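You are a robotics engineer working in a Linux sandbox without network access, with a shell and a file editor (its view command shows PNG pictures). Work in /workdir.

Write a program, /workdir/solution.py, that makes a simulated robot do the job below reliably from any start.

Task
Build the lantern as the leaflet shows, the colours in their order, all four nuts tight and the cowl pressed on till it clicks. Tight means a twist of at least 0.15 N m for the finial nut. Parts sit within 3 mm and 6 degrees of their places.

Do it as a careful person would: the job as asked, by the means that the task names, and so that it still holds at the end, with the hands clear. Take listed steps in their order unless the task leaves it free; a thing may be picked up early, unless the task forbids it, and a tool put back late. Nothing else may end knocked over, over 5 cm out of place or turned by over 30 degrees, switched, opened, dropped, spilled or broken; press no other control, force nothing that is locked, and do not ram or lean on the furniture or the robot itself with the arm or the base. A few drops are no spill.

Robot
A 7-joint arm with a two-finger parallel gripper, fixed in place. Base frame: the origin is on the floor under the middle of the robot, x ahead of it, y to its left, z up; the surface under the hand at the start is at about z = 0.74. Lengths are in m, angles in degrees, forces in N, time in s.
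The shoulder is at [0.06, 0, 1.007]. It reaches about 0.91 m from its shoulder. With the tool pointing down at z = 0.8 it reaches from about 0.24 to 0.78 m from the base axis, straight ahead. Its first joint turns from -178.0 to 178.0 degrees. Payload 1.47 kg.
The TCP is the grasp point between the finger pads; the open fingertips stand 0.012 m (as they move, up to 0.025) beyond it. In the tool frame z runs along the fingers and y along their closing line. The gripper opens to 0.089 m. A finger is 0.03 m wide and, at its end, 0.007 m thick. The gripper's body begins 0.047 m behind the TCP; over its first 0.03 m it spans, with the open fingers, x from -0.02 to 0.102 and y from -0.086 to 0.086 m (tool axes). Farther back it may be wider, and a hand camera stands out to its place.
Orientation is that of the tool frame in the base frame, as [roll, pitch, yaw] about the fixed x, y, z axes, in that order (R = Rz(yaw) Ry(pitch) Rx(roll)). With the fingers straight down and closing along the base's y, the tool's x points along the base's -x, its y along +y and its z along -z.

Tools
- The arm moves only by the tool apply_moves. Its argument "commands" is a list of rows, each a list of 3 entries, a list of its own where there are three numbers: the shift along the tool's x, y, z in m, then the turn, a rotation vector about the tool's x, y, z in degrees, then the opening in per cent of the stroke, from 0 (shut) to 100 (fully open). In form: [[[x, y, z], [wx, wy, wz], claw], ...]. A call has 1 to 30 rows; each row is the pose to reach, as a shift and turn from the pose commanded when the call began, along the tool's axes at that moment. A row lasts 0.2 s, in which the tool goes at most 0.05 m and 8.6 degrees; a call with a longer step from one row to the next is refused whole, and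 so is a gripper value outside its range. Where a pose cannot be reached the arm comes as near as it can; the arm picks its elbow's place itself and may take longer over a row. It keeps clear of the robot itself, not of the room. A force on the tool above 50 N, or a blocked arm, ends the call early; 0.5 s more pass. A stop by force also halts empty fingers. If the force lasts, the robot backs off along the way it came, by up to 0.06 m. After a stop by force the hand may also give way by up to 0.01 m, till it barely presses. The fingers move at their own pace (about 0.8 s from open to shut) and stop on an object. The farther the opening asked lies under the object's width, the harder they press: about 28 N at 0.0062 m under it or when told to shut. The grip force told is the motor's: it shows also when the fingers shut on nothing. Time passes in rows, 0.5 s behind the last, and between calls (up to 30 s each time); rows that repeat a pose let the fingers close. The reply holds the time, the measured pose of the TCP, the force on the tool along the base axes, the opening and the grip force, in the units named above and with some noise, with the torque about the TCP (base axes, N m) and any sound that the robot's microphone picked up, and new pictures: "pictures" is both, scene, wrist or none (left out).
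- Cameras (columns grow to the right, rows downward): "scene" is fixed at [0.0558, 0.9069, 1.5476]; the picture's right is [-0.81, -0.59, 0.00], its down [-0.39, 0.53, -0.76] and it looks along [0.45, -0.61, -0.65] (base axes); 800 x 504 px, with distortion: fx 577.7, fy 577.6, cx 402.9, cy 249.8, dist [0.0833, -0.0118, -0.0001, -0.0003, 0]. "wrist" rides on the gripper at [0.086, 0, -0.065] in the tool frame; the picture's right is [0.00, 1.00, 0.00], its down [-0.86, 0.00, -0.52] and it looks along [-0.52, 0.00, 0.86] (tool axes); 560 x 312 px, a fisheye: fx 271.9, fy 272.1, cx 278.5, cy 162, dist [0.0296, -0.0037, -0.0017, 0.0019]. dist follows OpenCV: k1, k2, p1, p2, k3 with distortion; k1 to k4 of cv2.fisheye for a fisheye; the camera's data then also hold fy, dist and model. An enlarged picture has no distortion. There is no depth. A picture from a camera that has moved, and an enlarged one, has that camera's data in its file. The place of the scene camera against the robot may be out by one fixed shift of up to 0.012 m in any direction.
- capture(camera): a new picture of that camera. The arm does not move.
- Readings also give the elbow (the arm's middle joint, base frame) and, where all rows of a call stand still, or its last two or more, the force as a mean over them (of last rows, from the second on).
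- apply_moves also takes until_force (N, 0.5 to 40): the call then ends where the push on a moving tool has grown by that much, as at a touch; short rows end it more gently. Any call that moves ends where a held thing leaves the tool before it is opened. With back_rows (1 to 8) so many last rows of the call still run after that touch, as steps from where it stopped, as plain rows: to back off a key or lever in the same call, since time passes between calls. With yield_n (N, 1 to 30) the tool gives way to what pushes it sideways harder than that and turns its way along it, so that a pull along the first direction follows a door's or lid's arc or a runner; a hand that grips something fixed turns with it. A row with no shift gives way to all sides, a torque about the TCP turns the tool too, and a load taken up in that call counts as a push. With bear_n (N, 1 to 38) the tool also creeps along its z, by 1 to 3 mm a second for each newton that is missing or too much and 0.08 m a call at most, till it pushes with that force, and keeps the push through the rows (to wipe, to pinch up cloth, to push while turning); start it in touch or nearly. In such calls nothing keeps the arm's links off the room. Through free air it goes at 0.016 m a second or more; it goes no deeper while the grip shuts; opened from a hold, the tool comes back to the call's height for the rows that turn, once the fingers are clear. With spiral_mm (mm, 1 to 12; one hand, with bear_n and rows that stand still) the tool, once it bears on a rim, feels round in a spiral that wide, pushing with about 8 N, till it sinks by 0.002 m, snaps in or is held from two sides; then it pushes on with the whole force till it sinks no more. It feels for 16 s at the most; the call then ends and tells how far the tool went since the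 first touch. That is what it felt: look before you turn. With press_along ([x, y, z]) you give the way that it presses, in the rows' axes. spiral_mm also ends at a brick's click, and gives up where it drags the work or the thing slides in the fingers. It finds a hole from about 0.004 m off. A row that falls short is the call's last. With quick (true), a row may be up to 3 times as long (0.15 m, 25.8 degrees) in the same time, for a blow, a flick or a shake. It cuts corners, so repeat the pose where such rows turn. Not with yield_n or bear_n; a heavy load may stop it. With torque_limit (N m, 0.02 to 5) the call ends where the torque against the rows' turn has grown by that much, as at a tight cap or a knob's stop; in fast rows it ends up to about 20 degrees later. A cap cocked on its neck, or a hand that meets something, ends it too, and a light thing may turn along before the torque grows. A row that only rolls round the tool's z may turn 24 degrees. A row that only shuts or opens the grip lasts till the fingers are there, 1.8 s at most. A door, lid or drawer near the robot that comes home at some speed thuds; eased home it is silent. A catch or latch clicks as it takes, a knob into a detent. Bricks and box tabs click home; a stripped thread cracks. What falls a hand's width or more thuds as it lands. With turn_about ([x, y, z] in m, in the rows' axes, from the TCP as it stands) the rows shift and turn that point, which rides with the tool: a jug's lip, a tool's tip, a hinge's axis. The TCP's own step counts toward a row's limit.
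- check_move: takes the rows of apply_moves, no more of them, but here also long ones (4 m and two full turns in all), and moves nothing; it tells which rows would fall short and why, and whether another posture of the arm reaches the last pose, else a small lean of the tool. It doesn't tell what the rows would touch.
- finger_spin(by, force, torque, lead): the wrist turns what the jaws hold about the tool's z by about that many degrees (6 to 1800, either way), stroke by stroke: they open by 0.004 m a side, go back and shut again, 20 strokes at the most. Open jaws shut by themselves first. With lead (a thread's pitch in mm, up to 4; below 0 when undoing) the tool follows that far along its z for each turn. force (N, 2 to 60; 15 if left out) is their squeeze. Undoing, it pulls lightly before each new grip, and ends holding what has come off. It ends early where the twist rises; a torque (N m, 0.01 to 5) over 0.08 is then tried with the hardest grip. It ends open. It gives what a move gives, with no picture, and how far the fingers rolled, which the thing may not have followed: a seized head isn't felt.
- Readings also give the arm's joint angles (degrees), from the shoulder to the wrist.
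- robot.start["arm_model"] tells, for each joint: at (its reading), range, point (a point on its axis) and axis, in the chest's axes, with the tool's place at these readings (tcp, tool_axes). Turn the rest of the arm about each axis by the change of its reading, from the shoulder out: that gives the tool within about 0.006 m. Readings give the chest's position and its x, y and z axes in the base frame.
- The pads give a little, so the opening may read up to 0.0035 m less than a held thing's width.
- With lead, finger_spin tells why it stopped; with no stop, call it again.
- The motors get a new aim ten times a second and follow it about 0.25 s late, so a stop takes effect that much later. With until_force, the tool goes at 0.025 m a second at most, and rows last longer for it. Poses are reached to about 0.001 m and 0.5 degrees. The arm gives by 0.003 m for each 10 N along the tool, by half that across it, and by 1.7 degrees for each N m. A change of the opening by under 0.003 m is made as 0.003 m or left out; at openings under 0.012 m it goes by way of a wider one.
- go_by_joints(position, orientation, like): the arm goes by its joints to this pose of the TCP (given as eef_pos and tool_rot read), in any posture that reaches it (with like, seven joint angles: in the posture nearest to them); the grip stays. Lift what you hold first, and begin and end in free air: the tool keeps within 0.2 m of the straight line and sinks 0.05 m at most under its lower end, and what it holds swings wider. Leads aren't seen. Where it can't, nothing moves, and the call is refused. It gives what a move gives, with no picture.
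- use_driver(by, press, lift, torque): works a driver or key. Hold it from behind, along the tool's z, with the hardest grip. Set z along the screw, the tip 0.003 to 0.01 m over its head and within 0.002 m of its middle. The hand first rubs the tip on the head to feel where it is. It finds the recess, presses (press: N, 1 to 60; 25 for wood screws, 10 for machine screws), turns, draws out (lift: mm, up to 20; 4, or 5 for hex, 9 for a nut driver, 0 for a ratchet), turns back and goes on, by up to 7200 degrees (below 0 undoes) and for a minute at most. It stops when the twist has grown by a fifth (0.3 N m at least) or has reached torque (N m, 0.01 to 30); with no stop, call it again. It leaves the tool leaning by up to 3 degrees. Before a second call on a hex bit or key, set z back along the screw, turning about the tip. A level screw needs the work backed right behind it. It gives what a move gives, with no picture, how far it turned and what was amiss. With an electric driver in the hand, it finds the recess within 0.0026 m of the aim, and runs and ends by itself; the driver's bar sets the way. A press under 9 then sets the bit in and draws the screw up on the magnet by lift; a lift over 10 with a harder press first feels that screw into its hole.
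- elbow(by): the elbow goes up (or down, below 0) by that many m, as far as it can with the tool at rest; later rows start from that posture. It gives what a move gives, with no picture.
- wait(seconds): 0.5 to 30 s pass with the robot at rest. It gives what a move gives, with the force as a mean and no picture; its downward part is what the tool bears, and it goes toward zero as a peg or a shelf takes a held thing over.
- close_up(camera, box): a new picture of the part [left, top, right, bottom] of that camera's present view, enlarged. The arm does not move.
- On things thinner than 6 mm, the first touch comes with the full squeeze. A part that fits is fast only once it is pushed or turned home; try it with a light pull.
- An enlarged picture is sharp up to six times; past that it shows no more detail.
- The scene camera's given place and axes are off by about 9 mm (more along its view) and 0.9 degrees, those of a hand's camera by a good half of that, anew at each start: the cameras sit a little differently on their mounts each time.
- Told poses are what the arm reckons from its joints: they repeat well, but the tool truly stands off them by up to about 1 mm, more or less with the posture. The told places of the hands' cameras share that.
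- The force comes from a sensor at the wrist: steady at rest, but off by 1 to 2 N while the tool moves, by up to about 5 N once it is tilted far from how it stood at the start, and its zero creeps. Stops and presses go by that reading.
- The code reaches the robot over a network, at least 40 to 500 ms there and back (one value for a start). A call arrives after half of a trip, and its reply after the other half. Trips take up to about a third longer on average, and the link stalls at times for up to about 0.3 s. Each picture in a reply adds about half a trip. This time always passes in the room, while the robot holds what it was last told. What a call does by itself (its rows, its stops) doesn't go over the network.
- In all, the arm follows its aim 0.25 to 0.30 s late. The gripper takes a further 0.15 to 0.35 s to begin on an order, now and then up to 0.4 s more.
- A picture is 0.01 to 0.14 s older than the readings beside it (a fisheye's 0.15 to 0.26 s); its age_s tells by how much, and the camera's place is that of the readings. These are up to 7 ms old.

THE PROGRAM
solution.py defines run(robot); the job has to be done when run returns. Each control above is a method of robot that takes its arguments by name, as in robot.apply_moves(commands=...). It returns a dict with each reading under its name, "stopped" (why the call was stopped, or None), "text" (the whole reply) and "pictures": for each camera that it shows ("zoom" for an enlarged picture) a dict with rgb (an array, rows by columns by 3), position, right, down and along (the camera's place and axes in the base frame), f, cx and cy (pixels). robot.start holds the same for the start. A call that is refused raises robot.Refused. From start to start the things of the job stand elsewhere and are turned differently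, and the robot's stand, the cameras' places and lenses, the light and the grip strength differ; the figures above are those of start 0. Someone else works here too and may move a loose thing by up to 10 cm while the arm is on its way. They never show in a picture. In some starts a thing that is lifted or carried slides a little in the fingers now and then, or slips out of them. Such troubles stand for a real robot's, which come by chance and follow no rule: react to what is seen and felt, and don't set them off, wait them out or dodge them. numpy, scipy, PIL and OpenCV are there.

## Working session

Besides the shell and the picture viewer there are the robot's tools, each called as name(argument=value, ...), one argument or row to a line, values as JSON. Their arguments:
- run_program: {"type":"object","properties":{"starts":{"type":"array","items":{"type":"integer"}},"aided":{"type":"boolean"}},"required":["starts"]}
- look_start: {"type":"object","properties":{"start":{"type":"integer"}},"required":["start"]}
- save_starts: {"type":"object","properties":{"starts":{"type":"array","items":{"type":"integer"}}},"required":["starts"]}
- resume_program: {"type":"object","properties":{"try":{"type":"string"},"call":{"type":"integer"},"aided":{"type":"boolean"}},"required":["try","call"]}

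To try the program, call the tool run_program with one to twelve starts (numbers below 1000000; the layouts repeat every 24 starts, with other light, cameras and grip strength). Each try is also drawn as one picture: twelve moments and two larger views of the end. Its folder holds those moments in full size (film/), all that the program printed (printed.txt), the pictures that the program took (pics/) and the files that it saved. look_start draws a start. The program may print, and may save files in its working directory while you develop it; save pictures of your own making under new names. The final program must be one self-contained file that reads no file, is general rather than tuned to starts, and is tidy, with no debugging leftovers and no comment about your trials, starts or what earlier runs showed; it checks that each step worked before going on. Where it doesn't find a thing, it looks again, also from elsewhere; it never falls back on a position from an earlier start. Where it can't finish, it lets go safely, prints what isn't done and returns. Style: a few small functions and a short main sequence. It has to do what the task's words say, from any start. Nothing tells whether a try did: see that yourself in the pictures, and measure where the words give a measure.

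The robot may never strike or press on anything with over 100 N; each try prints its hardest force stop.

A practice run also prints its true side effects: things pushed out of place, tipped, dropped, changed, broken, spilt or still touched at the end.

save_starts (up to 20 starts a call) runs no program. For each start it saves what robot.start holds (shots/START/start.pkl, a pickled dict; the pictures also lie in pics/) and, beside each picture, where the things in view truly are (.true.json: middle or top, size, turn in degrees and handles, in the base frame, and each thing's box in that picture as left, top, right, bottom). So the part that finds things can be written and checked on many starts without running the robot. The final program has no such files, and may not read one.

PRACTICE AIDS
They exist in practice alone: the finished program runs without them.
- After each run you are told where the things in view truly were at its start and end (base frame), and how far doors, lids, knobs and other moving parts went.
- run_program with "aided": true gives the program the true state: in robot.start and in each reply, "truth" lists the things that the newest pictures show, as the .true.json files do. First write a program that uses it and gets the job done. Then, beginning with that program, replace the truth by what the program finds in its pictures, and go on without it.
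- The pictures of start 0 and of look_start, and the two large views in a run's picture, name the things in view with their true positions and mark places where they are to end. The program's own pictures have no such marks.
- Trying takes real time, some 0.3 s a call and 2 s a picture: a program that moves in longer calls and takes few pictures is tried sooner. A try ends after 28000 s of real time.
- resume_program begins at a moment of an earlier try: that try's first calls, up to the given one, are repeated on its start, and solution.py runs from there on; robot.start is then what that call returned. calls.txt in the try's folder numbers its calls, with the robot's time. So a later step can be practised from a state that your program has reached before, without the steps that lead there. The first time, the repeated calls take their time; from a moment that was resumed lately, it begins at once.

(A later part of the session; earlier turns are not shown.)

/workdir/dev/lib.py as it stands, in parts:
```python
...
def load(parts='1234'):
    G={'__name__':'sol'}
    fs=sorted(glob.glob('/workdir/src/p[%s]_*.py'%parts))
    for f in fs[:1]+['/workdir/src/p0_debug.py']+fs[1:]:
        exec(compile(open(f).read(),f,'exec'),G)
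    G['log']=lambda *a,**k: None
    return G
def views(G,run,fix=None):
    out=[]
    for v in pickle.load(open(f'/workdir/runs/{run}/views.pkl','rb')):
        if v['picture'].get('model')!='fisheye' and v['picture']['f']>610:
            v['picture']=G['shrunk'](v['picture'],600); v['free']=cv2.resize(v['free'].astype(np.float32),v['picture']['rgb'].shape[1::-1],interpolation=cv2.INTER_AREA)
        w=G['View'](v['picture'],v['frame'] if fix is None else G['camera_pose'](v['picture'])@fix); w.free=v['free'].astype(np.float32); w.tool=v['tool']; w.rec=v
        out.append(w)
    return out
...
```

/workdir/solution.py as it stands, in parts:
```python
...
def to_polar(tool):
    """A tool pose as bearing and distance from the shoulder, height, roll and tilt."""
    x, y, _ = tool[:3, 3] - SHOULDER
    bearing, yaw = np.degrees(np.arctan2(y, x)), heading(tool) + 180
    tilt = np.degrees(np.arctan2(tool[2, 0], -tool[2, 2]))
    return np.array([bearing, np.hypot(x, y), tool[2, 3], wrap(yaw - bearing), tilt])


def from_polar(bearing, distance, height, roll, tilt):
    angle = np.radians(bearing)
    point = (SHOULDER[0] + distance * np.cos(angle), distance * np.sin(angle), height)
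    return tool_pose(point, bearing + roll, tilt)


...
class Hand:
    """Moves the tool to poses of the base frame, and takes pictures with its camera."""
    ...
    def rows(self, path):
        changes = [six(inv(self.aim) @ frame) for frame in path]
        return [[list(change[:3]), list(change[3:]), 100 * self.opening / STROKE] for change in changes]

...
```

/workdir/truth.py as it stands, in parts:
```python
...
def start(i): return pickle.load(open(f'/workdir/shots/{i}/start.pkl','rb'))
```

```bash
cd /workdir && cat src/p8_work.py src/p9_main.py
```

```text
# ---------------------------------------------------------------- taking and fitting parts

def travel(hand, goal):
    """Go up, across and down to the goal."""
    height = TABLE + 0.19 + (norm(hand.load.held[:3, 3]) if hand.load else 0.03)
    hand.glide(*climb(hand.aim, height), *climb(goal, height)[::-1], goal)


def look_at(hand, kind, frame, margin):
    corners = apply(frame, np.vstack([corners for _, _, corners in kind.shape]))
    return hand.look((corners[:, None] + block(margin, margin, -margin, margin / 2)).reshape(-1, 3))


def inspect(hand, kind, frame):
    """Look at a laid-out part from above; returns its pose and the picture."""
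    bearing, distance = to_polar(frame)[:2]
    yaw, tilt = bearing, np.clip((distance - 0.35) * 150, 0, 30)
    if kind in PANES:
        yaw, tilt = bearing + wrap(heading(frame) + 90 - bearing, 180), 45 * (distance > 0.6)
    top = raised(frame, kind.band[0] * MM)[:3, 3]
    travel(hand, within_reach(viewpoint(top, max(0.22, 1.05 - top[2]), yaw, tilt)))
    view, turn = look_at(hand, kind, frame, 20), 45 if kind is POST else 10 * (kind.period > 0)
    frame, support = locate([view], kind.shape, frame, (12, 12, 0, 0, 0, turn), (9, 9, 1, 0, 0, turn))
    note(hand, "inspect", view, kind, frame, support)  #dbg
    if support < 0.25:
        raise Setback(f"the {kind.name} is not where it was seen")
    return frame, view


def take(hand, bench, kind, seat):
    """Grip a loose part and lift it free."""
    frame, first_view = inspect(hand, kind, bench.pop(kind))
    price, yaw, tilt = best_grasp(kind, frame, seat, bench.obstacles())
    log("  grasp price %.1f roll %.0f tilt %.0f" % (price, wrap(yaw - to_polar(frame)[0]), tilt))  #dbg
    yaw -= heading(frame)
    hand.opening = (kind.width + 14) * MM
    travel(hand, grasp(kind, frame, heading(frame) + yaw, tilt) @ pose((0, 0, -0.025 - kind.slack)))
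    view, turn = look_at(hand, kind, frame, 10), 2 * (kind.period > 0)
    seen, support = locate([view], kind.shape, frame, (0,) * 6, (2, 2, 0.7, 0, 0, turn))
    note(hand, "near", view, kind, seen, support)  #dbg
    if support < 0.25:
        raise Setback(f"the {kind.name} has been moved")
    frame, _ = locate([first_view, view], kind.shape, frame, (0,) * 6, (2, 2, 0.7, 0, 0, turn))
    frame = at_height(frame, bench.top + kind.rest * MM)
    if not hand.feel(grasp(kind, frame, heading(frame) + yaw, tilt), 5):
        raise Setback(f"the fingers met something at the {kind.name}")
    hand.set_opening(0, pause=2)
    log("  closed", hand.width, hand.reply["finger_force"], hand.reply["wrist_force"], level=2)  #dbg
    if abs(hand.width / MM - kind.width + 0.5) > 2:
        raise Setback(f"the {kind.name} was not gripped")
    held = inv(hand.pose) @ frame
    held[1, 3] = 0
    if kind.rest:
        held = held @ pose(turn=(0, 0, -wrap(heading(frame) - heading(hand.pose), 90)))
    hand.load = Load(kind, held, frame)
    hand.glide(*climb(hand.aim, hand.aim[2, 3] + kind.lift * MM), step=0.012)


def check_grip(hand):
    if hand.width < hand.load.kind.width * MM / 2:
        raise Setback(f"the {hand.load.kind.name} has slipped out")


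def check_slide(hand):
    """See how far the part has slid down in the fingers, and allow for it."""
    load = hand.load
    kind, guess = load.kind, hand.pose @ load.held
    view, pivot = look_at(hand, kind, guess, 15), pose(hand.pose[:3, 3], (0, 0, heading(hand.pose)))
    shape = [(style, ANY, corners) for style, _, corners in kind.shape]
    turn = 8 * (kind is ROOF)
    frame, support = locate([view], shape, raised(guess, -kind.slack / 2), (0, 0, kind.slack / MM / 2 + 3, 0, 0, turn),
                            (0.7, 0.3, 5, 0.3, 0.7, turn), pivot)
    note(hand, "hold", view, kind, frame, support)  #dbg
    log("    held change", (six(inv(guess) @ frame) * ([1000] * 3 + [1] * 3)).round(1), hand.width)  #dbg
    if support > 0.22:
        load.held = inv(hand.pose) @ (frame if kind is ROOF else at_height(guess, frame[2, 3]))


def bring_over(hand, frame, entry):
    """Carry the load to just above where it will first touch."""
    load = hand.load
    travel(hand, raised(frame, entry + load.kind.slack + 0.003) @ inv(load.held))
    check_grip(hand)


def load_above(hand, frame):
    return (hand.pose @ hand.load.held)[2, 3] - frame[2, 3]


def lower(hand, frame, force):
    """Lower the load till it bears; returns how far it stays above the frame."""
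    hand.feel(raised(hand.aim, -load_above(hand, frame) - 0.012), force)
    log("  down", force, (six(inv(frame) @ hand.pose @ hand.load.held) * ([1000] * 3 + [1] * 3)).round(1), hand.reply["wrist_force"], hand.reply["torque"], hand.reply.get("heard") or "")  #dbg
    check_grip(hand)
    return load_above(hand, frame)


def let_go(hand, kind):
    hand.load = None
    hand.set_opening((kind.width + 12) * MM)
    hand.glide(hand.aim @ pose((0, 0, -0.015 - kind.slack)), step=0.015)


def set_down(hand, bench, frame):
    kind = hand.load.kind
    bring_over(hand, frame, kind.lift * MM)
    lower(hand, frame, 4)
    let_go(hand, kind)
    bench.loose.append((kind, frame))


def insert(hand, bench, seat):
    """Lower the load into its seat, trying a little to each side where it catches."""
    kind = hand.load.kind
    price, seat = best_seating(kind, seat, hand.load.held, bench.obstacles())
    log("  seat price %.1f" % price, to_polar(seat @ inv(hand.load.held)).round(2))  #dbg
    bring_over(hand, seat, kind.travel * MM)
    allowed, height = kind.slack if kind in PANES else (kind.proud + 2) * MM, hand.aim[2, 3]
    for offset in np.vstack([np.zeros((2, 3)), ring(0.9, 0, count=4), ring(1.8, 0, count=6)]):
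        hand.glide(at_height(pose(offset) @ seat @ inv(hand.load.held), height))
        if lower(hand, seat, 6) < allowed or lower(hand, seat, 12) < allowed:
            return seat
        hand.glide(at_height(hand.aim, height), step=0.012)
        if kind not in PANES:
            check_slide(hand)
    raise Setback(f"the {kind.name} does not go into its seat")


def press(hand, kind, seat, force):
    """Press on a part's top with shut fingers; returns how far it stands above its seat."""
    top = raised(seat, kind.height + finger_reach(0))[:3, 3]
    tool = tool_pose(top, heading(hand.aim) + 180)
    hand.glide(at_height(hand.aim, max(hand.aim[2, 3], top[2] + kind.slack + 0.01)))
    hand.set_opening(0)
    hand.glide(at_height(tool, hand.aim[2, 3]))
    over = hand.aim
    hand.feel(raised(tool, -0.005 - force * 0.0004), force, step=0.003)
    above = hand.pose[2, 3] - top[2]
    log("  pressed %.1f" % (above / MM), hand.reply["wrist_force"], hand.reply.get("heard") or "")  #dbg
    hand.glide(over)
    return above


def screw_down(hand, seat):
    """Spin the held nut down its rod till it is tight."""
    hand.load, turned = None, 0
    for by in (360, 900, 720, 540, 540, 540):
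        reply = hand.call("finger_spin", by=by, force=15, torque=0.18, lead=1.0)
        log("  spin", reply.get("fingers rolled"), reply.get("strokes"), reply["stopped"], reply.get("heard") or "", "t %.0f" % reply["t"])  #dbg
        hand.opening, turned = hand.width, turned + reply["fingers rolled"]
        if "twist" in (reply["stopped"] or ""):
            break
        if reply["stopped"]:
            raise Setback("the nut could not be turned: " + reply["stopped"])
        hand.glide(grasp(NUT, raised(seat, max(NUT.proud - turned / 360, 0.5) * MM), heading(hand.aim) + 180, 0))
    else:
        raise Setback("the nut does not tighten")
    reply = hand.call("finger_spin", by=40, force=60, torque=0.24)
    log("  spin", reply.get("fingers rolled"), reply.get("strokes"), reply["stopped"], reply.get("heard") or "", "t %.0f" % reply["t"])  #dbg


# ---------------------------------------------------------------- the job

def fit(hand, bench, kind, seat):
    """Take a loose part and put it home."""
    take(hand, bench, kind, seat)
    if best_seating(kind, seat, hand.load.held, bench.obstacles())[0] > 60 or kind is NUT and to_polar(hand.pose)[4] > 2:
        set_down(hand, bench, best_seating(kind, bench.free_spot(), hand.load.held, bench.obstacles())[1])
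        take(hand, bench, kind, seat)
    seat = insert(hand, bench, seat)
    doubtful = load_above(hand, seat) > 0.002
    if kind is NUT:
        screw_down(hand, seat)
    let_go(hand, kind)
    if doubtful or kind.proud:
        if abs(press(hand, kind, seat, 32 if kind is COWL else 10)) > 0.0025:
            raise Setback(f"the {kind.name} is not home")
    bench.fitted.append((kind, seat))


def recover(hand, bench):
    """After a setback: put down what is held, and draw the fingers clear."""
    load = hand.load
    if load and hand.width > load.kind.width * MM / 2:
        hand.glide(*climb(hand.aim, TABLE + 0.25), step=0.012)
        set_down(hand, bench, load.origin)
    hand.load = None
    hand.set_opening(max(hand.opening, hand.width + 0.012))


def run(robot):
    robot = Spy(robot)  #dbg
    try:
        hand = Hand(robot)
        bench = Bench(hand)
        for kind, seat in STEPS:
            log(kind.name.upper())  #dbg
            for attempt in range(3):
                try:
                    if attempt or bench.base is None:
                        bench.survey()
                        if attempt: log_truth(hand, kind)  #dbg
                    fit(hand, bench, kind, bench.base @ seat)
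                    break
                except Setback as trouble:
                    log("SETBACK", trouble, hand.width, hand.reply.get("heard"), "t %.0f" % hand.reply["t"], (hand.pose[:3, 3] * 1000).round(), hand.load and ((hand.pose @ hand.load.held - hand.load.origin)[:3, 3] * 1000).round())  #dbg
                    recover(hand, bench)
            else:
                log("GAVE UP")
                break
        hand.glide(*climb(hand.aim, 1.08))
        hand.look(); log_truth(hand, None)  #dbg
    except Exception:
        log(traceback.format_exc())
    dump()
```

```bash
cd /workdir && cat dev/sum.py dev/ed.py; ls runs | tail -40; for s in 15 45; do echo == $s; grep -n -B12 -A3 SETBACK runs/027_start$s/log2.txt | cut -c1-260 | head -60; done
```

```text
import sys,glob,re
for d in sorted(glob.glob('/workdir/runs/%s_*'%sys.argv[1]),key=lambda d:int(d.split('start')[1])):
    if len(sys.argv)>2 and d.split('start')[1] not in sys.argv[2].split(','): continue
    print('=====',d.split('/')[-1]); cur=''; out=[]; spins=[]; press=[]; tb=False
    for l in open(d+'/log1.txt').read().splitlines():
        if re.match(r'^[A-Z ]+$',l) and l!='GAVE UP': cur=l.lower(); continue
        if l.startswith('Traceback'): tb=True
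        if tb: out.append(l[:160]); continue
        l=re.sub(r' +',' ',l).replace('; the commanded pose is now the measured one','')
        if l.startswith(' spin'): spins.append(l.split()[1].replace('.0','')+('!' if 'rose' in l else '' if 'None' in l else '?'+l))
        elif l.startswith(' pressed'): press.append(cur[0]+l.split()[1]+('*' if 'snap' in l else ''))
        elif l.startswith(' down'):
            z=float(l.split('[')[1].split()[2]); 
            if z>{'nut':7.6,'cowl':3.2}.get(cur,2) : out.append(cur+':'+l.split('] [')[0][:40])
        elif l.startswith(' held change'):
            z=float(l.split('[')[1].split()[2])
            if abs(z)>1.5 and cur!='candle': out.append(cur+': held %.1f (%s)'%(z,sup))
        elif ' sup ' in l:
            sup=l.split(' sup ')[1].split()[0]
            if float(sup)<0.4 and not l.startswith(' hold'): out.append(cur+':'+l[:110])
        elif l.startswith(('SETBACK','GAVE',' TRUTH [(',' NOTE')): out.append(cur+': '+l[:260])
    print('\n'.join(out)); print('spins',' '.join(spins),'| press',' '.join(press))
def sub(f,a,b):
    f='/workdir/src/'+[x for x in __import__('os').listdir('/workdir/src') if x.startswith(f)][0]
    s=open(f).read(); assert s.count(a)==1,(f,s.count(a),a); open(f,'w').write(s.replace(a,b))
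def between(f,a,b,new):
    f='/workdir/src/'+[x for x in __import__('os').listdir('/workdir/src') if x.startswith(f)][0]
    s=open(f).read(); i=s.index(a); j=s.index(b,i) if b else len(s); open(f,'w').write(s[:i]+new+s[j:])
010_start18
010_start21
011_start6
012_start6
013_start9
014_start0
015_start0
016_start0
017_start0
018_start0
019_start0
020_start0
021_start0
022_start0
023_start0
024_start2
024_start4
024_start5
024_start9
025_start0
026_start10
026_start11
026_start12
026_start14
026_start33
026_start5
026_start7
026_start8
027_start15
027_start17
027_start19
027_start20
027_start22
027_start23
027_start25
027_start27
027_start30
027_start37
027_start40
027_start45
== 15
203-    move [549.9 247.6 898.5] [0.2, 0.0, -0.8] 0.004  
204-    move [550.1 247.4 853.8] [-0.2, 0.0, -0.1] 0.004 stopped in row 14: the force on the tool changed by as much as was asked; the commanded po 
205-  down 6 [ 0.1 -0.2  1.2 -0.2 -0.  -0. ] [-0.2, 0.0, -0.1] [0.01, 0.03, 0.01] 
206-    move [550.3 247.4 898.7] [0.0, 0.1, -0.5] 0.0158  
207-    miss [ 0.38 -0.1   0.05 -0.1   0.08  0.01]
208-RED PANE
209-    move [598.7 414.1 927.6] [0.3, -0.1, 0.0] 0.0158  
210-    miss [-0.01  0.53 -0.08 -0.08  0.1   0.28]
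211-  inspect #30 [126] [691.7 433.5 751.7] sup 0.75 t 334 err [-0.3 -0.5 -0.3] tilt 0 dyaw -0.1
212-  grasp price 100.0 roll -116 tilt 0
213-    move [643.5 400.2 910.7] [0.1, 0.4, -0.5] 0.0187  
214-    miss [25.41 52.79 -9.54  0.   -0.2   0.08]
215:SETBACK the arm fell short 0.0187 None t 341 [644. 400. 911.] None
216-    move [ 561.6  344.4 1080.4] [0.1, -0.4, -0.4] 0.031  
217-    miss [ 0.2   1.13 -0.4   0.    0.    0.  ]
218-    move [ 198.2  396.5 1100.4] [0.0, 0.4, 0.0] 0.031  
--
240-  find nut 0.85 [ 0.514 -0.022  0.   ]
241-  find nut 0.69 [ 0.65  -0.206  0.   ]
242-  find nut 0.64 [ 0.794 -0.106  0.   ]
243-  find nut 0.52 [0.686 0.19  0.   ]
244-  TRUTH [('red pane', [0.692, 0.434, 0.802], 0)]
245-    move [ 662.9  171.5 1003.9] [0.0, -0.1, 0.2] 0.031  
246-    move [597.  421.6 928. ] [-0.2, -0.5, 0.0] 0.031  
247-    miss [ 0.2  -0.3  -0.43 -0.13 -0.2  -0.07]
248-  inspect #39 [149] [691.8 433.5 751.7] sup 0.75 t 382 err [-0.2 -0.5 -0.3] tilt 0 dyaw -0.2
249-  grasp price 100.0 roll -116 tilt 0
250-    move [643.5 400.7 910.6] [0.4, 0.0, -0.2] 0.018  
251-    miss [25.01 52.71 -9.39  0.1  -0.1   0.  ]
252:SETBACK the arm fell short 0.018 None t 389 [644. 401. 911.] None
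253-    move [ 560.4  343.7 1080.1] [-0.1, 0.0, -0.3] 0.0299  
254-    miss [ 0.28  0.72 -0.1   0.1   0.   -0.  ]
255-    move [ 236.1  314.5 1100. ] [0.5, 0.2, 0.1] 0.0299  
--
276-  find nut 0.74 [ 0.514 -0.022  0.   ]
277-  find nut 0.66 [0.686 0.19  0.   ]
278-  find nut 0.62 [ 0.794 -0.106  0.   ]
279-  find nut 0.59 [ 0.65  -0.206  0.   ]
280-  TRUTH [('red pane', [0.692, 0.434, 0.802], 0)]
281-    move [ 641.    64.  1012.9] [0.1, -0.3, -0.5] 0.0299  
282-    move [596.5 405.8 927.5] [0.2, -0.1, 0.0] 0.0299  
283-    miss [ 1.1   1.25  1.18 -0.04 -0.2   0.14]
284-  inspect #48 [171] [691.9 433.5 751.7] sup 0.76 t 430 err [-0.1 -0.5 -0.3] tilt 0 dyaw -0.2
285-  grasp price 100.0 roll -116 tilt 0
286-    move [643.8 398.9 910.7] [0.0, 0.1, -0.4] 0.018  
287-    miss [26.82 52.87 -9.47  0.2  -0.1   0.2 ]
288:SETBACK the arm fell short 0.018 None t 436 [644. 399. 911.] None
289-GAVE UP
290-    move [ 563.   344.3 1080. ] [0.0, 0.0, -0.1] 0.0299  
291-    miss [-0.66 -0.22  0.   -0.    0.1  -0.  ]
== 45
1-SOCKET
2-    move [ -14.6  359.1 1080.1] [0.1, -0.2, 0.3] 0.0889  
3-    miss [-0.2 -0.1 -0.1  0.   0.  -0. ]
4-    move [-139.   332.7 1097.8] [0.0, 0.1, -0.1] 0.0889  
5-    miss [-3.37 16.53  0.8   2.92 -2.71 -5.69]
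6:SETBACK the arm fell short 0.0889 None t 6 [-139.  333. 1098.] None
7-    move [-139.   332.8 1097.9] [-0.1, 0.1, 0.0] 0.0889  
8-    miss [ 0.11  0.06 -0.06 -0.13  0.   -0.17]
9-    move [-139.   332.8 1097.9] [0.1, 0.1, -0.1] 0.0889  
10-    miss [-3.25 16.59  0.75  2.54 -2.69 -5.98]
11:SETBACK the arm fell short 0.0889 None t 10 [-139.  333. 1098.] None
12-    move [-139.   332.8 1097.9] [0.0, 0.2, 0.3] 0.0889  
13-    miss [-0.    0.    0.   -0.17  0.   -0.07]
14-    move [-139.   332.8 1097.9] [-0.1, 0.2, 0.1] 0.0889  
15-    miss [-3.25 16.59  0.75  2.54 -2.69 -5.98]
16:SETBACK the arm fell short 0.0889 None t 14 [-139.  333. 1098.] None
17-GAVE UP
18-    move [-139.1  332.6 1097.7] [0.3, 0.1, -0.1] 0.0889  
19-    miss [-0.16 -0.2   0.15  0.25  0.    0.11]
```

```bash
cd /workdir && ls runs/027_start45; cat runs/027_start45/calls.txt | cut -c1-400 | head -20; cat runs/027_start45/printed.txt | head
```

```text
calls.txt
film
film.png
log1.txt
log2.txt
pics
printed.txt
solution.py
views.pkl
1 1.9 s apply_moves
2 5.7 s apply_moves
3 6.8 s apply_moves
4 8.8 s apply_moves
5 9.7 s apply_moves
6 10.8 s apply_moves
7 12.8 s apply_moves
8 13.9 s apply_moves
9 14.9 s apply_moves
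10 16.9 s apply_moves
11 17.1 s capture
```

```bash
cd /workdir && cat > /tmp/a.py <<'E'
import pickle,numpy as np,glob,json
for s in (21,):
    st=pickle.load(open(f'shots/{s}/start.pkl','rb'))
    print(st['text'][:1500])
    print(json.dumps(st['arm_model'],default=str)[:2500])
v=pickle.load(open('runs/027_start45/views.pkl','rb'))
print([x['q'] for x in v])
for s in range(24):
    st=pickle.load(open(f'shots/{s}/start.pkl','rb'))
    print(s,st['eef_pos'],st['tool_rot'],st['joint angles'],st['chest position'])
E
python /tmp/a.py
```

```text
t: 0.0
eef_pos: [-0.1344, 0.3488, 0.9919]
tool_rot: [-180.0, -0.1, 180.0]
wrist_force: [0.0, 0.0, 0.0]
torque: [0.0, 0.0, 0.0]
width: 0.0887
finger_force: 0.0
joint angles: [118.0, -14.4, 0.9, 127.8, 0.3, 66.5, -61.1]
elbow: [0.0699, -0.0199, 1.3041]
chest position: [-0.0, -0.0001, 1.007]
chest axes: [[1.0, 0.0004, 0.0], [-0.0004, 1.0, 0.0], [0.0, 0.0, 1.0]]
{"at": [118.04, -14.39, 0.95, 127.81, 0.31, 66.53, -61.14], "range": [[-175.0, 175.0], [-116.0, 118.0], [-175.0, 175.0], [-3.0, 181.0], [-175.0, 175.0], [-95.0, 178.0], [-175.0, 175.0]], "point": [[0.06, 0.0, 0.0], [0.06, 0.0, 0.0], [0.0942, -0.0643, 0.2838], [0.0696, -0.0198, 0.2969], [-0.0973, 0.2822, 0.2318], [-0.0973, 0.2822, 0.2318], [-0.1341, 0.3488, 0.1349]], "axis": [[0.0, 0.0, 1.0], [-0.8826, -0.4701, 0.0], [0.1169, -0.2194, 0.9686], [-0.8749, -0.4843, -0.0041], [-0.4429, 0.8036, -0.3975], [-0.876, -0.4824, 0.0008], [-0.0011, 0.0004, -1.0]], "slides": [false, false, false, false, false, false, false], "tcp": [-0.1342, 0.3489, -0.0149], "tool_axes": [[-1.0, 0.0003, 0.0011], [0.0003, 1.0, 0.0004], [-0.0011, 0.0004, -1.0]]}
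[[154.2, -40.9, -25.9, 134.7, -19.3, 60.4, 7.0]]
0 [0.4001, 0.184, 1.0647] [179.9, 0.1, 179.9] [74.3, -23.9, -37.4, 118.9, -14.4, 80.7, -138.2] [-0.0001, 0.0, 1.007]
1 [0.1948, 0.3011, 1.0604] [-179.8, 0.0, -180.0] [65.9, -29.0, 0.0, 128.7, -0.1, 80.5, -114.1] [-0.0, -0.0, 1.007]
2 [0.294, 0.4279, 1.006] [179.9, 0.0, 179.9] [57.3, 2.1, 4.1, 108.0, -0.1, 69.8, -118.4] [-0.0001, 0.0001, 1.0069]
3 [0.3039, 0.2958, 1.0535] [-179.9, -0.1, -180.0] [49.1, -18.5, 1.1, 121.4, 0.4, 77.2, -129.8] [-0.0, 0.0001, 1.0071]
4 [0.4242, 0.3179, 1.0488] [-179.9, 0.0, 179.9] [40.4, 0.8, 0.8, 102.6, -0.1, 76.7, -138.7] [-0.0, 0.0, 1.0069]
5 [0.2838, 0.2545, 1.036] [180.0, 0.0, -180.0] [47.7, -27.4, 0.8, 131.5, 0.4, 75.8, -131.7] [0.0001, 0.0, 1.007]
6 [0.4261, -0.1793, 1.0625] [-180.0, -0.2, 180.0] [-42.6, -14.3, 14.5, 115.7, 3.5, 78.4, 150.8] [-0.0001, 0.0, 1.007]
7 [0.3757, 0.1546, 1.0168] [-180.0, 0.0, -180.0] [66.1, -30.1, -32.7, 132.0, -16.4, 74.6, -138.5] [-0.0001, -0.0, 1.0069]
8 [0.4128, 0.2086, 1.0496] [-179.9, 0.0, -179.9] [59.5, -15.0, -25.4, 117.3, -6.6, 76.5, -143.6] [0.0001, -0.0, 1.007]
9 [0.4704, 0.1006, 1.0118] [-180.0, 0.0, -180.0] [94.5, -34.0, -65.7, 118.9, -31.4, 78.5, -139.9] [-0.0001, 0.0, 1.0071]
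10 [0.4617, 0.0351, 1.0113] [179.9, 0.1, 180.0] [88.9, -45.9, -63.0, 121.5, -39.9, 84.9, -140.7] [-0.0, -0.0002, 1.007]
11 [0.2937, 0.3332, 1.0059] [179.9, 0.0, 179.9] [55.0, -13.4, 0.0, 124.6, 0.1, 68.7, -125.1] [-0.0001, 0.0, 1.0069]
12 [0.3409, 0.2774, 0.9956] [-179.9, 0.0, 179.8] [43.4, -15.3, 1.2, 128.1, 0.2, 67.4, -135.4] [-0.0001, -0.0, 1.007]
13 [0.2975, 0.3921, 1.0478] [180.0, 0.0, -180.0] [57.9, -4.1, 0.8, 108.3, 0.1, 75.9, -121.3] [0.0002, 0.0, 1.0071]
14 [0.474, -0.0286, 0.9851] [180.0, -0.1, -180.0] [87.2, -53.3, -67.5, 121.7, -47.9, 87.0, -144.7] [-0.0001, 0.0, 1.0071]
15 [0.4432, 0.1098, 1.021] [-180.0, 0.0, 180.0] [91.4, -37.3, -59.1, 121.9, -31.8, 81.0, -136.1] [-0.0001, -0.0001, 1.007]
16 [0.4116, -0.0322, 1.0382] [180.0, 0.1, 180.0] [72.4, -52.5, -52.0, 125.8, -38.8, 92.3, -147.4] [-0.0001, 0.0001, 1.0069]
17 [0.3552, 0.1204, 1.0326] [-180.0, 0.0, -179.9] [67.9, -39.9, -34.1, 134.0, -21.3, 81.3, -136.2] [-0.0002, 0.0001, 1.007]
18 [0.4621, -0.0151, 0.9828] [179.7, -0.2, -180.0] [84.5, 61.7, -115.2, 123.4, 53.0, 93.3, 133.7] [-0.0, -0.0002, 1.0071]
19 [0.5028, -0.1805, 0.9879] [-180.0, 0.0, 180.0] [-16.2, 0.8, -6.0, 112.5, 0.1, 66.7, 157.8] [0.0001, 0.0001, 1.007]
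20 [0.4689, 0.0729, 1.02] [-179.9, 0.1, -180.0] [90.8, -37.0, -63.6, 119.0, -33.2, 81.2, -141.6] [-0.0001, -0.0001, 1.0072]
21 [-0.1344, 0.3488, 0.9919] [-180.0, -0.1, 180.0] [118.0, -14.4, 0.9, 127.8, 0.3, 66.5, -61.1] [-0.0, -0.0001, 1.007]
22 [0.359, 0.1526, 1.013] [180.0, 0.1, -179.9] [57.4, -31.1, -24.8, 135.3, -13.1, 73.8, -140.5] [-0.0, 0.0001, 1.0069]
23 [0.4405, 0.3023, 1.0484] [180.0, 0.0, -179.9] [36.1, 1.2, 2.4, 102.1, -0.1, 76.7, -141.5] [0.0, 0.0, 1.007]
```

View /workdir/runs/027_start45/film.png

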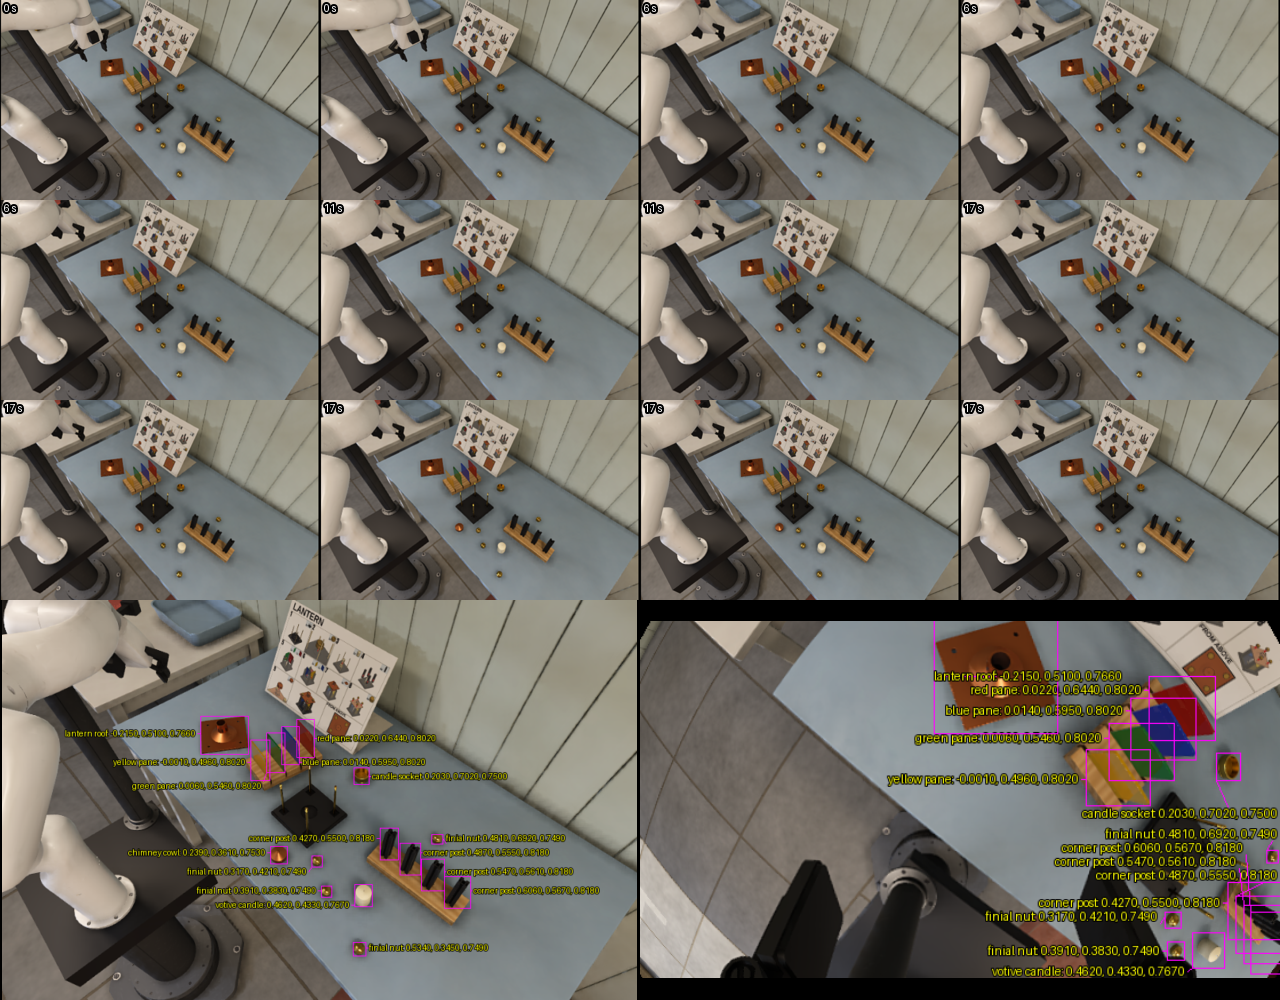

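```bash
cd /workdir && cat > dev/e14.py <<'E'

def run(robot):
    hand = Hand(robot)
    print(robot.start["text"])
    p = to_polar(hand.pose); print(p)
    for goal in [(p[0]+3,p[1],1.1,0,26),(p[0]+10,p[1],1.1,0,26),(p[0]+3,p[1]+.08,1.1,0,38),(p[0],0.55,0.9,0,0),(p[0]+10,0.55,0.9,0,0)]:
        r = robot.check_move(commands=hand.rows([from_polar(*goal)]))
        print(goal, {k:v for k,v in r.items() if k!="pictures"})
    r = robot.apply_moves(commands=hand.rows([from_polar(p[0]+5,p[1],1.1,0,26)]))
    print({k:v for k,v in r.items() if k!="pictures"})
E
cat > dev/mkx.sh <<'E'
#!/bin/sh
cd /workdir; cat src/p1_* src/p0_* src/p[2-8]*_* $1 > solution.py; python -m py_compile solution.py
E
chmod +x dev/mkx.sh; dev/mkx.sh dev/e14.py; for s in 25 17; do echo == $s; grep -n -B9 -A3 SETBACK runs/027_start$s/log2.txt | cut -c1-220 | head -60; done
```

```text
== 25
191-    miss [ 0.09 -0.25  0.2  -0.13  0.26  0.09]
192-    move [451.7 251.8 919.4] [0.2, 0.4, -0.5] 0.02  
193-    move [451.5 252.4 851.5] [0.4, 0.0, 0.5] 0.02 stopped in row 19: the force on the tool changed by as much as was asked; the commanded po 
194-  down 6 [-0.4  0.7 -0.1  0.1  0.1 -0.1] [0.4, 0.0, 0.5] [-0.04, 0.05, 0.0] 
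195-    move [451.6 251.9 899.5] [0.2, 0.1, 0.2] 0.0326  
196-    miss [-0.04  0.02  0.04  0.1  -0.22  0.07]
197-GREEN PANE
198-    move [323.8 498.1 959.3] [-0.5, 0.2, 1.6] 0.0326  
199-    miss [39.82 22.87 -5.07 -0.03 -4.5  -0.08]
200:SETBACK the arm fell short 0.0326 None t 302 [324. 498. 959.] None
201-    move [ 324.   497.9 1080. ] [-0.5, 0.3, 1.6] 0.0444  
202-    miss [ 0.16  0.19  0.13  0.04 -0.   -0.05]
203-    move [ 141.1  411.7 1100.8] [-0.1, 1.3, 0.7] 0.0444  
--
331-    move [480.2 687.  833.7] [-0.4, 1.1, 1.4] 0.0459  
332-    miss [-0.41  0.04  0.45 -0.08 -0.1  -0.02]
333-  near #46 [198] [497.5 711.3 740.2] sup 0.70 t 514 err [-1.5  1.3  0.2] tilt 0 dyaw 0.6
334-    move [498.8 710.5 799.7] [-0.7, 1.2, 1.4] 0.0459  
335-  closed 0.0314 27.6 [-1.2, 0.3, 2.5]
336-    move [497.9 710.9 809.5] [-0.6, 1.0, -1.6] 0.0314  
337-    miss [-0.25  0.29  0.32 -0.14 -0.1   0.04]
338-  seat price 4.0 [34.35  0.53  0.92 -4.41 39.9 ]
339-    move [494.8 696.8 990.7] [-0.8, 1.0, 2.2] 0.0 stopped in row 9: the held thing left the tool; the commanded pose is now the measured one 
340:SETBACK the arm was stopped: stopped in row 9: the held thing left the tool; the commanded pose is now the measured one 0.0 None t 525 [495. 697. 991.] [ -3. -14. 190.]
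341-    move [ 483.4  679.3 1080.8] [-0.6, 1.0, 1.4] 0.0118  
342-    miss [ 0.52 -0.63 -0.61 -0.1   0.13  0.12]
343-    move [ 188.8  336.7 1098.1] [-0.3, 0.8, 0.8] 0.0118  
--
412-  near #60 [249] [ 561.5 -182.5  740.6] sup 0.69 t 637 err [0.5 0.5 1.1] tilt 0
413-    move [ 561.6 -182.6  766.6] [0.4, -0.3, 0.3] 0.0396  
414-  closed 0.0248 27.9 [0.4, -0.2, 0.5]
415-    move [ 561.2 -182.7  776.5] [0.5, -0.4, -0.3] 0.0248  
416-    miss [-0.45  0.25  0.34  0.   -0.1   0.2 ]
417-  seat price 15.4 [35.56  0.6   0.89  9.34 -0.12]
418-    move [597.4 -85.7 955.8] [0.4, -0.3, -0.2] 0.0248  
419-    move [601.6 -64.1 955.2] [0.4, -0.3, -0.3] 0.0248  
420-    miss [-252.45  330.57  -39.65   -0.04    0.46   45.69]
421:SETBACK the arm fell short 0.0248 None t 649 [602. -64. 955.] [ 40. 118. 188.]
422-    move [600.  -64.4 963.7] [0.4, -0.3, -0.3] 0.0248  
423-    miss [-1.78  0.32 26.29 -0.4   0.4   0.  ]
424-Traceback (most recent call last):
== 17
77-    miss [ 0.05 -0.02 -0.24 -0.1   0.15  0.1 ]
78-CANDLE
79-    move [413.2 206.1 962.6] [-0.4, 0.2, -0.1] 0.0568  
80-    miss [ 0.45  0.25  0.66 -0.12 -0.04  0.1 ]
81-  inspect #18 [50] [417.5 206.  740. ] sup 0.95 t 87 err [ 0.5  0.  -0. ] tilt 0
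82-  grasp price 0.0 roll 0 tilt 0
83-    move [417.1 205.6 832.3] [-0.1, 0.0, 0.1] 0.0508  
84-    miss [-0.54  0.17 -0.06  0.    0.   -0.3 ]
85-  near #19 [52] [417.7 206.7 739.9] sup 0.01 t 90 err [62.7 54.7 -0.1] tilt 0
86:SETBACK the candle has been moved 0.0508 None t 90 [417. 206. 832.] None
87-    move [ 417.8  205.7 1080.3] [-0.3, 0.0, 0.1] 0.0628  
88-    miss [ 0.28  0.38 -0.3   0.    0.1  -0.21]
89-    move [ 118.1  415.3 1100.4] [0.7, 0.8, 0.2] 0.0628  
--
430-    move [603.4 211.6 948.4] [-1.2, 0.1, -0.8] 0.0  
431-    miss [-0.28 -0.07  0.42  0.12 -0.1  -0.2 ]
432-  inspect #52 [250] [676.9 239.5 740. ] sup 0.79 t 889 err [0.9 0.5 0.5] tilt 0
433-  grasp price 102.4 roll -156 tilt 0
434-    move [663.4 234.9 959.8] [-0.9, -0.4, 0.1] 0.0388  
435-    move [676.7 239.4 800.9] [-0.7, -0.2, -0.4] 0.0388  
436-    miss [ 0.24  0.03  0.02 -0.1  -0.2  -0.  ]
437-  near #53 [253] [676.4 239.3 740.1] sup 0.45 t 898 err [0.4 0.3 0.6] tilt 0
438-    move [676.7 239.4 800.6] [-0.8, -0.4, 0.0] 0.0388 stopped in row 3: the force on the tool changed by as much as was asked; the commanded pos 
439:SETBACK the fingers met something at the nut 0.0388 None t 900 [677. 239. 801.] None
440-    move [ 626.6  219.8 1079.8] [-0.7, -0.2, -0.3] 0.0508  
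441-    miss [ 0.03 -0.19  0.2  -0.1  -0.14 -0.  ]
442-    move [ 258.6  361.8 1095.6] [-1.2, -0.2, -0.8] 0.0508  
--
463-    move [607.7 215.8 948.8] [-1.2, -0.2, -0.9] 0.0508  
464-    miss [ 0.23 -0.41  0.25  0.02 -0.   -0.03]
465-  inspect #62 [275] [676.6 239.6 740. ] sup 0.91 t 931 err [0.6 0.6 0.5] tilt 0
466-  grasp price 102.4 roll -156 tilt 0
467-    move [664.3 235.  960.1] [-0.8, -0.5, -0.4] 0.0388  
468-    move [676.7 239.5 801.5] [-0.6, -0.4, -0.5] 0.0388  
469-    miss [-0.04 -0.16 -0.59  0.1   0.2  -0.2 ]
470-  near #63 [278] [676.4 239.1 740.1] sup 0.55 t 941 err [0.4 0.1 0.6] tilt 0
471-    move [677.2 239.2 799.9] [-0.4, -0.5, 0.1] 0.0388 stopped in row 3: the force on the tool changed by as much as was asked; the commanded pos 
472:SETBACK the fingers met something at the nut 0.0388 None t 942 [677. 239. 800.] None
473-    move [ 626.6  219.6 1079.5] [-0.9, -0.4, -0.2] 0.0508  
474-    miss [ 0.04 -0.52  0.5  -0.2  -0.26 -0.04]
475-    move [ 403.6 -181.9 1099.3] [-2.0, -0.6, -1.0] 0.0508  
--
495-    move [607.3 211.5 948.7] [-1.0, -0.2, -1.1] 0.0508  
496-    miss [-0.24  0.16  0.1  -0.12  0.1  -0.14]
497-  inspect #72 [299] [676.4 239.8 740. ] sup 0.79 t 971 err [0.4 0.8 0.5] tilt 0
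498-  grasp price 102.4 roll -156 tilt 0
499-    move [663.7 235.2 958.8] [-0.9, -0.4, -0.7] 0.0388  
500-    move [676.5 239.6 800.4] [-0.7, -0.4, -0.4] 0.0388  
501-    miss [ 0.04 -0.2   0.49 -0.2   0.1   0.1 ]
502-  near #73 [302] [675.7 238.9 740. ] sup 0.62 t 980 err [-0.3 -0.1  0.5] tilt 0
503-    move [676.3 239.7 799.4] [-0.5, -0.2, 0.0] 0.0388 stopped in row 3: the force on the tool changed by as much as was asked; the commanded pos 
504:SETBACK the fingers met something at the nut 0.0388 None t 982 [676. 240. 799.] None
505-GAVE UP
506-    move [ 625.7  219.5 1079.6] [-0.6, -0.4, -0.6] 0.0508  
507-    miss [ 0.72 -0.18  0.4  -0.1  -0.03  0.07]
```

resume_program(
  try="027_start45",
  call=2,
)

```text
start 45: the program crashed; ended at 6 s after 0 calls; force stops 0; side effects: none; picture: runs/028_start45/film.png
truly, at the start (base frame, m): candle socket middle [0.203, 0.702, 0.75], turned -82.0 degrees; votive candle middle [0.462, 0.433, 0.767], turned -70.0 degrees; corner post middle [0.427, 0.55, 0.818], turned 6.0 degrees; blue pane middle [0.014, 0.595, 0.802], turned -9.0 degrees; corner post middle [0.487, 0.555, 0.818], turned 6.0 degrees; yellow pane middle [-0.001, 0.496, 0.802], turned -9.0 degrees; corner post middle [0.547, 0.561, 0.818], turned 6.0 degrees; red pane middle [0.022, 0.644, 0.802], turned -9.0 degrees; corner post middle [0.606, 0.567, 0.818], turned 6.0 degrees; green pane middle [0.006, 0.546, 0.802], turned -9.0 degrees; lantern roof middle [-0.215, 0.51, 0.766], turned 58.0 degrees; finial nut middle [0.481, 0.692, 0.749], turned -66.0 degrees; finial nut middle [0.391, 0.383, 0.749], turned -99.0 degrees; finial nut middle [0.317, 0.421, 0.749], turned 98.0 degrees; finial nut middle [0.534, 0.345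, 0.749], turned -31.0 degrees; chimney cowl middle [0.239, 0.361, 0.753], turned -29.0 degrees
truly, at the end (base frame, m): candle socket middle [0.203, 0.702, 0.75], turned -82.0 degrees; votive candle middle [0.462, 0.433, 0.767], turned -70.0 degrees; corner post middle [0.427, 0.55, 0.818], turned 6.0 degrees; blue pane middle [0.014, 0.595, 0.802], turned -9.0 degrees; corner post middle [0.487, 0.555, 0.818], turned 6.0 degrees; yellow pane middle [-0.001, 0.496, 0.802], turned -9.0 degrees; corner post middle [0.547, 0.561, 0.818], turned 6.0 degrees; red pane middle [0.022, 0.644, 0.802], turned -9.0 degrees; corner post middle [0.606, 0.567, 0.818], turned 6.0 degrees; green pane middle [0.006, 0.546, 0.802], turned -9.0 degrees; lantern roof middle [-0.215, 0.51, 0.766], turned 58.0 degrees; finial nut middle [0.481, 0.692, 0.749], turned -66.0 degrees; finial nut middle [0.391, 0.383, 0.749], turned -99.0 degrees; finial nut middle [0.317, 0.421, 0.749], turned 98.0 degrees; finial nut middle [0.534, 0.345, 0.749], turned -31.0 degrees; chimney cowl middle [0.239, 0.361, 0.753], turned -29.0 degrees
Traceback (most recent call last):
  File "solution.py", line 1008, in run
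    hand = Hand(robot)
  File "solution.py", line 340, in __init__
    self.lens = robot.start["pictures"]["wrist"]
                ~~~~~~~~~~~~~~~~~~~~~~~^^^^^^^^^
KeyError: 'wrist'
```

```bash
cd /workdir && cat dev/embed.py; sed -n 1,30p dev/e13.py; sed -i 's/^def run(robot):/def run(robot):\n    robot.start["pictures"]["wrist"] = robot.capture(camera="wrist")["pictures"]["wrist"]/' dev/e14.py; dev/mkx.sh dev/e14.py; sed -n 395,412p runs/027_start25/log2.txt | cut -c1-200;  sed -n 245,256p runs/027_start25/calls.txt
```

```text
import sys,base64
print("STATE = pickle.loads(__import__('base64').b64decode(%r))" % base64.b64encode(open(sys.argv[1],'rb').read()).decode())

def run(robot):
    hand=Hand(robot); out=[]
    cam=robot.start["pictures"]["scene"]
    p=np.array([0.40,0.35,1.1]); d=np.array(cam["position"])-p
    yaw=np.degrees(np.arctan2(d[1],d[0]))
    hand.glide(tool_pose(p,yaw,30))
    for o in (0.0888,0.06,0.04,0.02,0):
        hand.set_opening(o)
        v=View(cam,camera_pose(cam)); s=v.pixels(apply(hand.pose,lattice((0,0),(-110,110),(-130,30),999)))
        r=robot.close_up(camera="scene",box=[int(x) for x in (*s.min(0),*s.max(0))])
        out.append((r["pictures"]["zoom"],hand.pose,hand.width))
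    pickle.dump(out,open("hand.pkl","wb"))
    move [634.8 273.  769.3] [0.4, 1.2, -0.4] 0.0389  
  closed 0.0248 27.2 [0.1, 1.0, 0.0]
    move [634.7 273.  778.8] [0.3, 1.1, -0.9] 0.0248  
    miss [-0.71  0.04  0.13  0.12  0.    0.06]
    move [609.4 -77.4 959.5] [-0.4, 0.3, 1.3] 0.0248  
    move [ 555.6 -179.6  791.3] [-0.5, -0.8, 1.4] 0.0248  
    miss [-0.83 -0.3  -0.05 -0.    0.1  -0.  ]
    move [ 555.5 -180.   769.4] [-0.4, -0.8, 1.6] 0.0248 stopped in row 8: the force on the tool changed by as much as was asked; the commanded pos 
  down 4 [ 0.3 -0.3  0.   0.2  0.1  0. ] [-0.4, -0.8, 1.6] [0.14, 0.13, 0.09] 
    move [ 537.1 -175.1  785.2] [-0.5, -0.6, 1.7] 0.0366  
    miss [-0.44  0.24 -0.49  0.11  0.17  0.16]
    move [ 497.5 -158.4  951.2] [-0.2, -0.6, 1.3] 0.0366  
    miss [-1.17  0.17  0.21  0.05 -0.1   0.1 ]
  inspect #59 [247] [ 562.  -183.   740.4] sup 0.85 t 631 err [1.  0.  0.9] tilt 0
  grasp price 0.0 roll 5 tilt 0
    move [ 561.6 -182.6  801.1] [0.2, -0.3, 0.3] 0.0396  
    miss [-0.46 -0.27  0.25  0.   -0.1   0.2 ]
  near #60 [249] [ 561.5 -182.5  740.6] sup 0.69 t 637 err [0.5 0.5 1.1] tilt 0
245 626.9 s apply_moves
246 631.4 s apply_moves
247 631.8 s close_up
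248 636.6 s apply_moves
249 637.0 s close_up
250 639.9 s apply_moves
251 642.0 s apply_moves
252 644.1 s apply_moves
253 647.6 s apply_moves
254 648.9 s apply_moves
255 650.1 s apply_moves
```

resume_program(
  try="027_start45",
  call=2,
)

```text
start 45: the program ran to its end; ended at 9 s after 7 calls; force stops 0; side effects: none; picture: runs/029_start45/film.png
truly, at the start (base frame, m): candle socket middle [0.203, 0.702, 0.75], turned -82.0 degrees; votive candle middle [0.462, 0.433, 0.767], turned -70.0 degrees; corner post middle [0.427, 0.55, 0.818], turned 6.0 degrees; blue pane middle [0.014, 0.595, 0.802], turned -9.0 degrees; corner post middle [0.487, 0.555, 0.818], turned 6.0 degrees; yellow pane middle [-0.001, 0.496, 0.802], turned -9.0 degrees; corner post middle [0.547, 0.561, 0.818], turned 6.0 degrees; red pane middle [0.022, 0.644, 0.802], turned -9.0 degrees; corner post middle [0.606, 0.567, 0.818], turned 6.0 degrees; green pane middle [0.006, 0.546, 0.802], turned -9.0 degrees; lantern roof middle [-0.215, 0.51, 0.766], turned 58.0 degrees; finial nut middle [0.481, 0.692, 0.749], turned -66.0 degrees; finial nut middle [0.391, 0.383, 0.749], turned -99.0 degrees; finial nut middle [0.317, 0.421, 0.749], turned 98.0 degrees; finial nut middle [0.534, 0.345, 0.749], turned -31.0 degrees; chimney cowl middle [0.239, 0.361, 0.753], turned -29.0 degrees
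truly, at the end (base frame, m): candle socket middle [0.203, 0.702, 0.75], turned -82.0 degrees; votive candle middle [0.462, 0.433, 0.767], turned -70.0 degrees; corner post middle [0.427, 0.55, 0.818], turned 6.0 degrees; blue pane middle [0.014, 0.595, 0.802], turned -9.0 degrees; corner post middle [0.487, 0.555, 0.818], turned 6.0 degrees; yellow pane middle [-0.001, 0.496, 0.802], turned -9.0 degrees; corner post middle [0.547, 0.561, 0.818], turned 6.0 degrees; red pane middle [0.022, 0.644, 0.802], turned -9.0 degrees; corner post middle [0.606, 0.567, 0.818], turned 6.0 degrees; green pane middle [0.006, 0.546, 0.802], turned -9.0 degrees; lantern roof middle [-0.215, 0.51, 0.766], turned 58.0 degrees; finial nut middle [0.481, 0.692, 0.749], turned -66.0 degrees; finial nut middle [0.391, 0.383, 0.749], turned -99.0 degrees; finial nut middle [0.317, 0.421, 0.749], turned 98.0 degrees; finial nut middle [0.534, 0.345, 0.749], turned -31.0 degrees; chimney cowl middle [0.239, 0.361, 0.753], turned -29.0 degrees
grees; no clear posture reaches the last pose from here; it does with the tool turned by [-18.0, 20.0, 13.0] degrees about the base axes)", 'would fall short': "row 1 (row 1: the arm would meet the robot's body; short by 0.068 m and 2.0 degrees; no clear posture reaches the last pose from here; it does with the tool turned by [-18.0, 20.0, 13.0] degrees about the base axes)"}
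(np.float64(123.89786438723122), np.float64(0.46772425768837317), 1.1, 0, 38) {'stopped': None, 'text': 'every row is in reach', 'every row is in reach': ''}
(np.float64(120.89786438723122), 0.55, 0.9, 0, 0) {'stopped': None, 'text': "would fall short: row 1 (row 1: the arm would meet the robot's body; short by 0.116 m and 11.0 degrees; another posture of the arm reaches the last pose)", 'would fall short': "row 1 (row 1: the arm would meet the robot's body; short by 0.116 m and 11.0 degrees; another posture of the arm reaches the last pose)"}
(np.float64(130.8978643872312), 0.55, 0.9, 0, 0) {'stopped': None, 'text': "would fall short: row 1 (row 1: the arm would meet the robot's body; short by 0.14 m and 12.0 degrees; another posture of the arm reaches the last pose)", 'would fall short': "row 1 (row 1: the arm would meet the robot's body; short by 0.14 m and 12.0 degrees; another posture of the arm reaches the last pose)"}
{'stopped': None, 'text': "t: 8.8\neef_pos: [-0.139, 0.3328, 1.0978]\ntool_rot: [-179.7, -23.3, 129.7]\nwrist_force: [0.2, -0.3, 0.3]\ntorque: [0.03, 0.02, 0.02]\nwidth: 0.0889\nfinger_force: 0.0\njoint angles: [154.3, -40.9, -26.0, 134.6, -19.3, 60.5, 7.0]\nelbow: [0.2108, -0.0469, 1.2589]\nout of reach, approached as far as the arm can: row 1 (row 1: the arm would meet the robot's body; short by 0.034 m and 5.0 degrees)\njoints allow a turn about the tool's z of: [0.0, -190.0]\nchest position: [-0.0001, 0.0, 1.0068]\nchest axes: [[1.0, 0.0, 0.0], [0.0, 1.0, 0.0], [0.0, 0.0, 1.0]]", 't': 8.8, 'eef_pos': [-0.139, 0.3328, 1.0978], 'tool_rot': [-179.7, -23.3, 129.7], 'wrist_force': [0.2, -0.3, 0.3], 'torque': [0.03, 0.02, 0.02], 'width': 0.0889, 'finger_force': 0.0, 'joint angles': [154.3, -40.9, -26.0, 134.6, -19.3, 60.5, 7.0], 'elbow': [0.2108, -0.0469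, 1.2589], 'out of reach, approached as far as the arm can': "row 1 (row 1: the arm would meet the robot's body; short by 0.034 m and 5.0 degrees)", "joints allow a turn about the tool's z of": [0.0, -190.0], 'chest position': [-0.0001, 0.0, 1.0068], 'chest axes': [[1.0, 0.0, 0.0], [0.0, 1.0, 0.0], [0.0, 0.0, 1.0]]}
```

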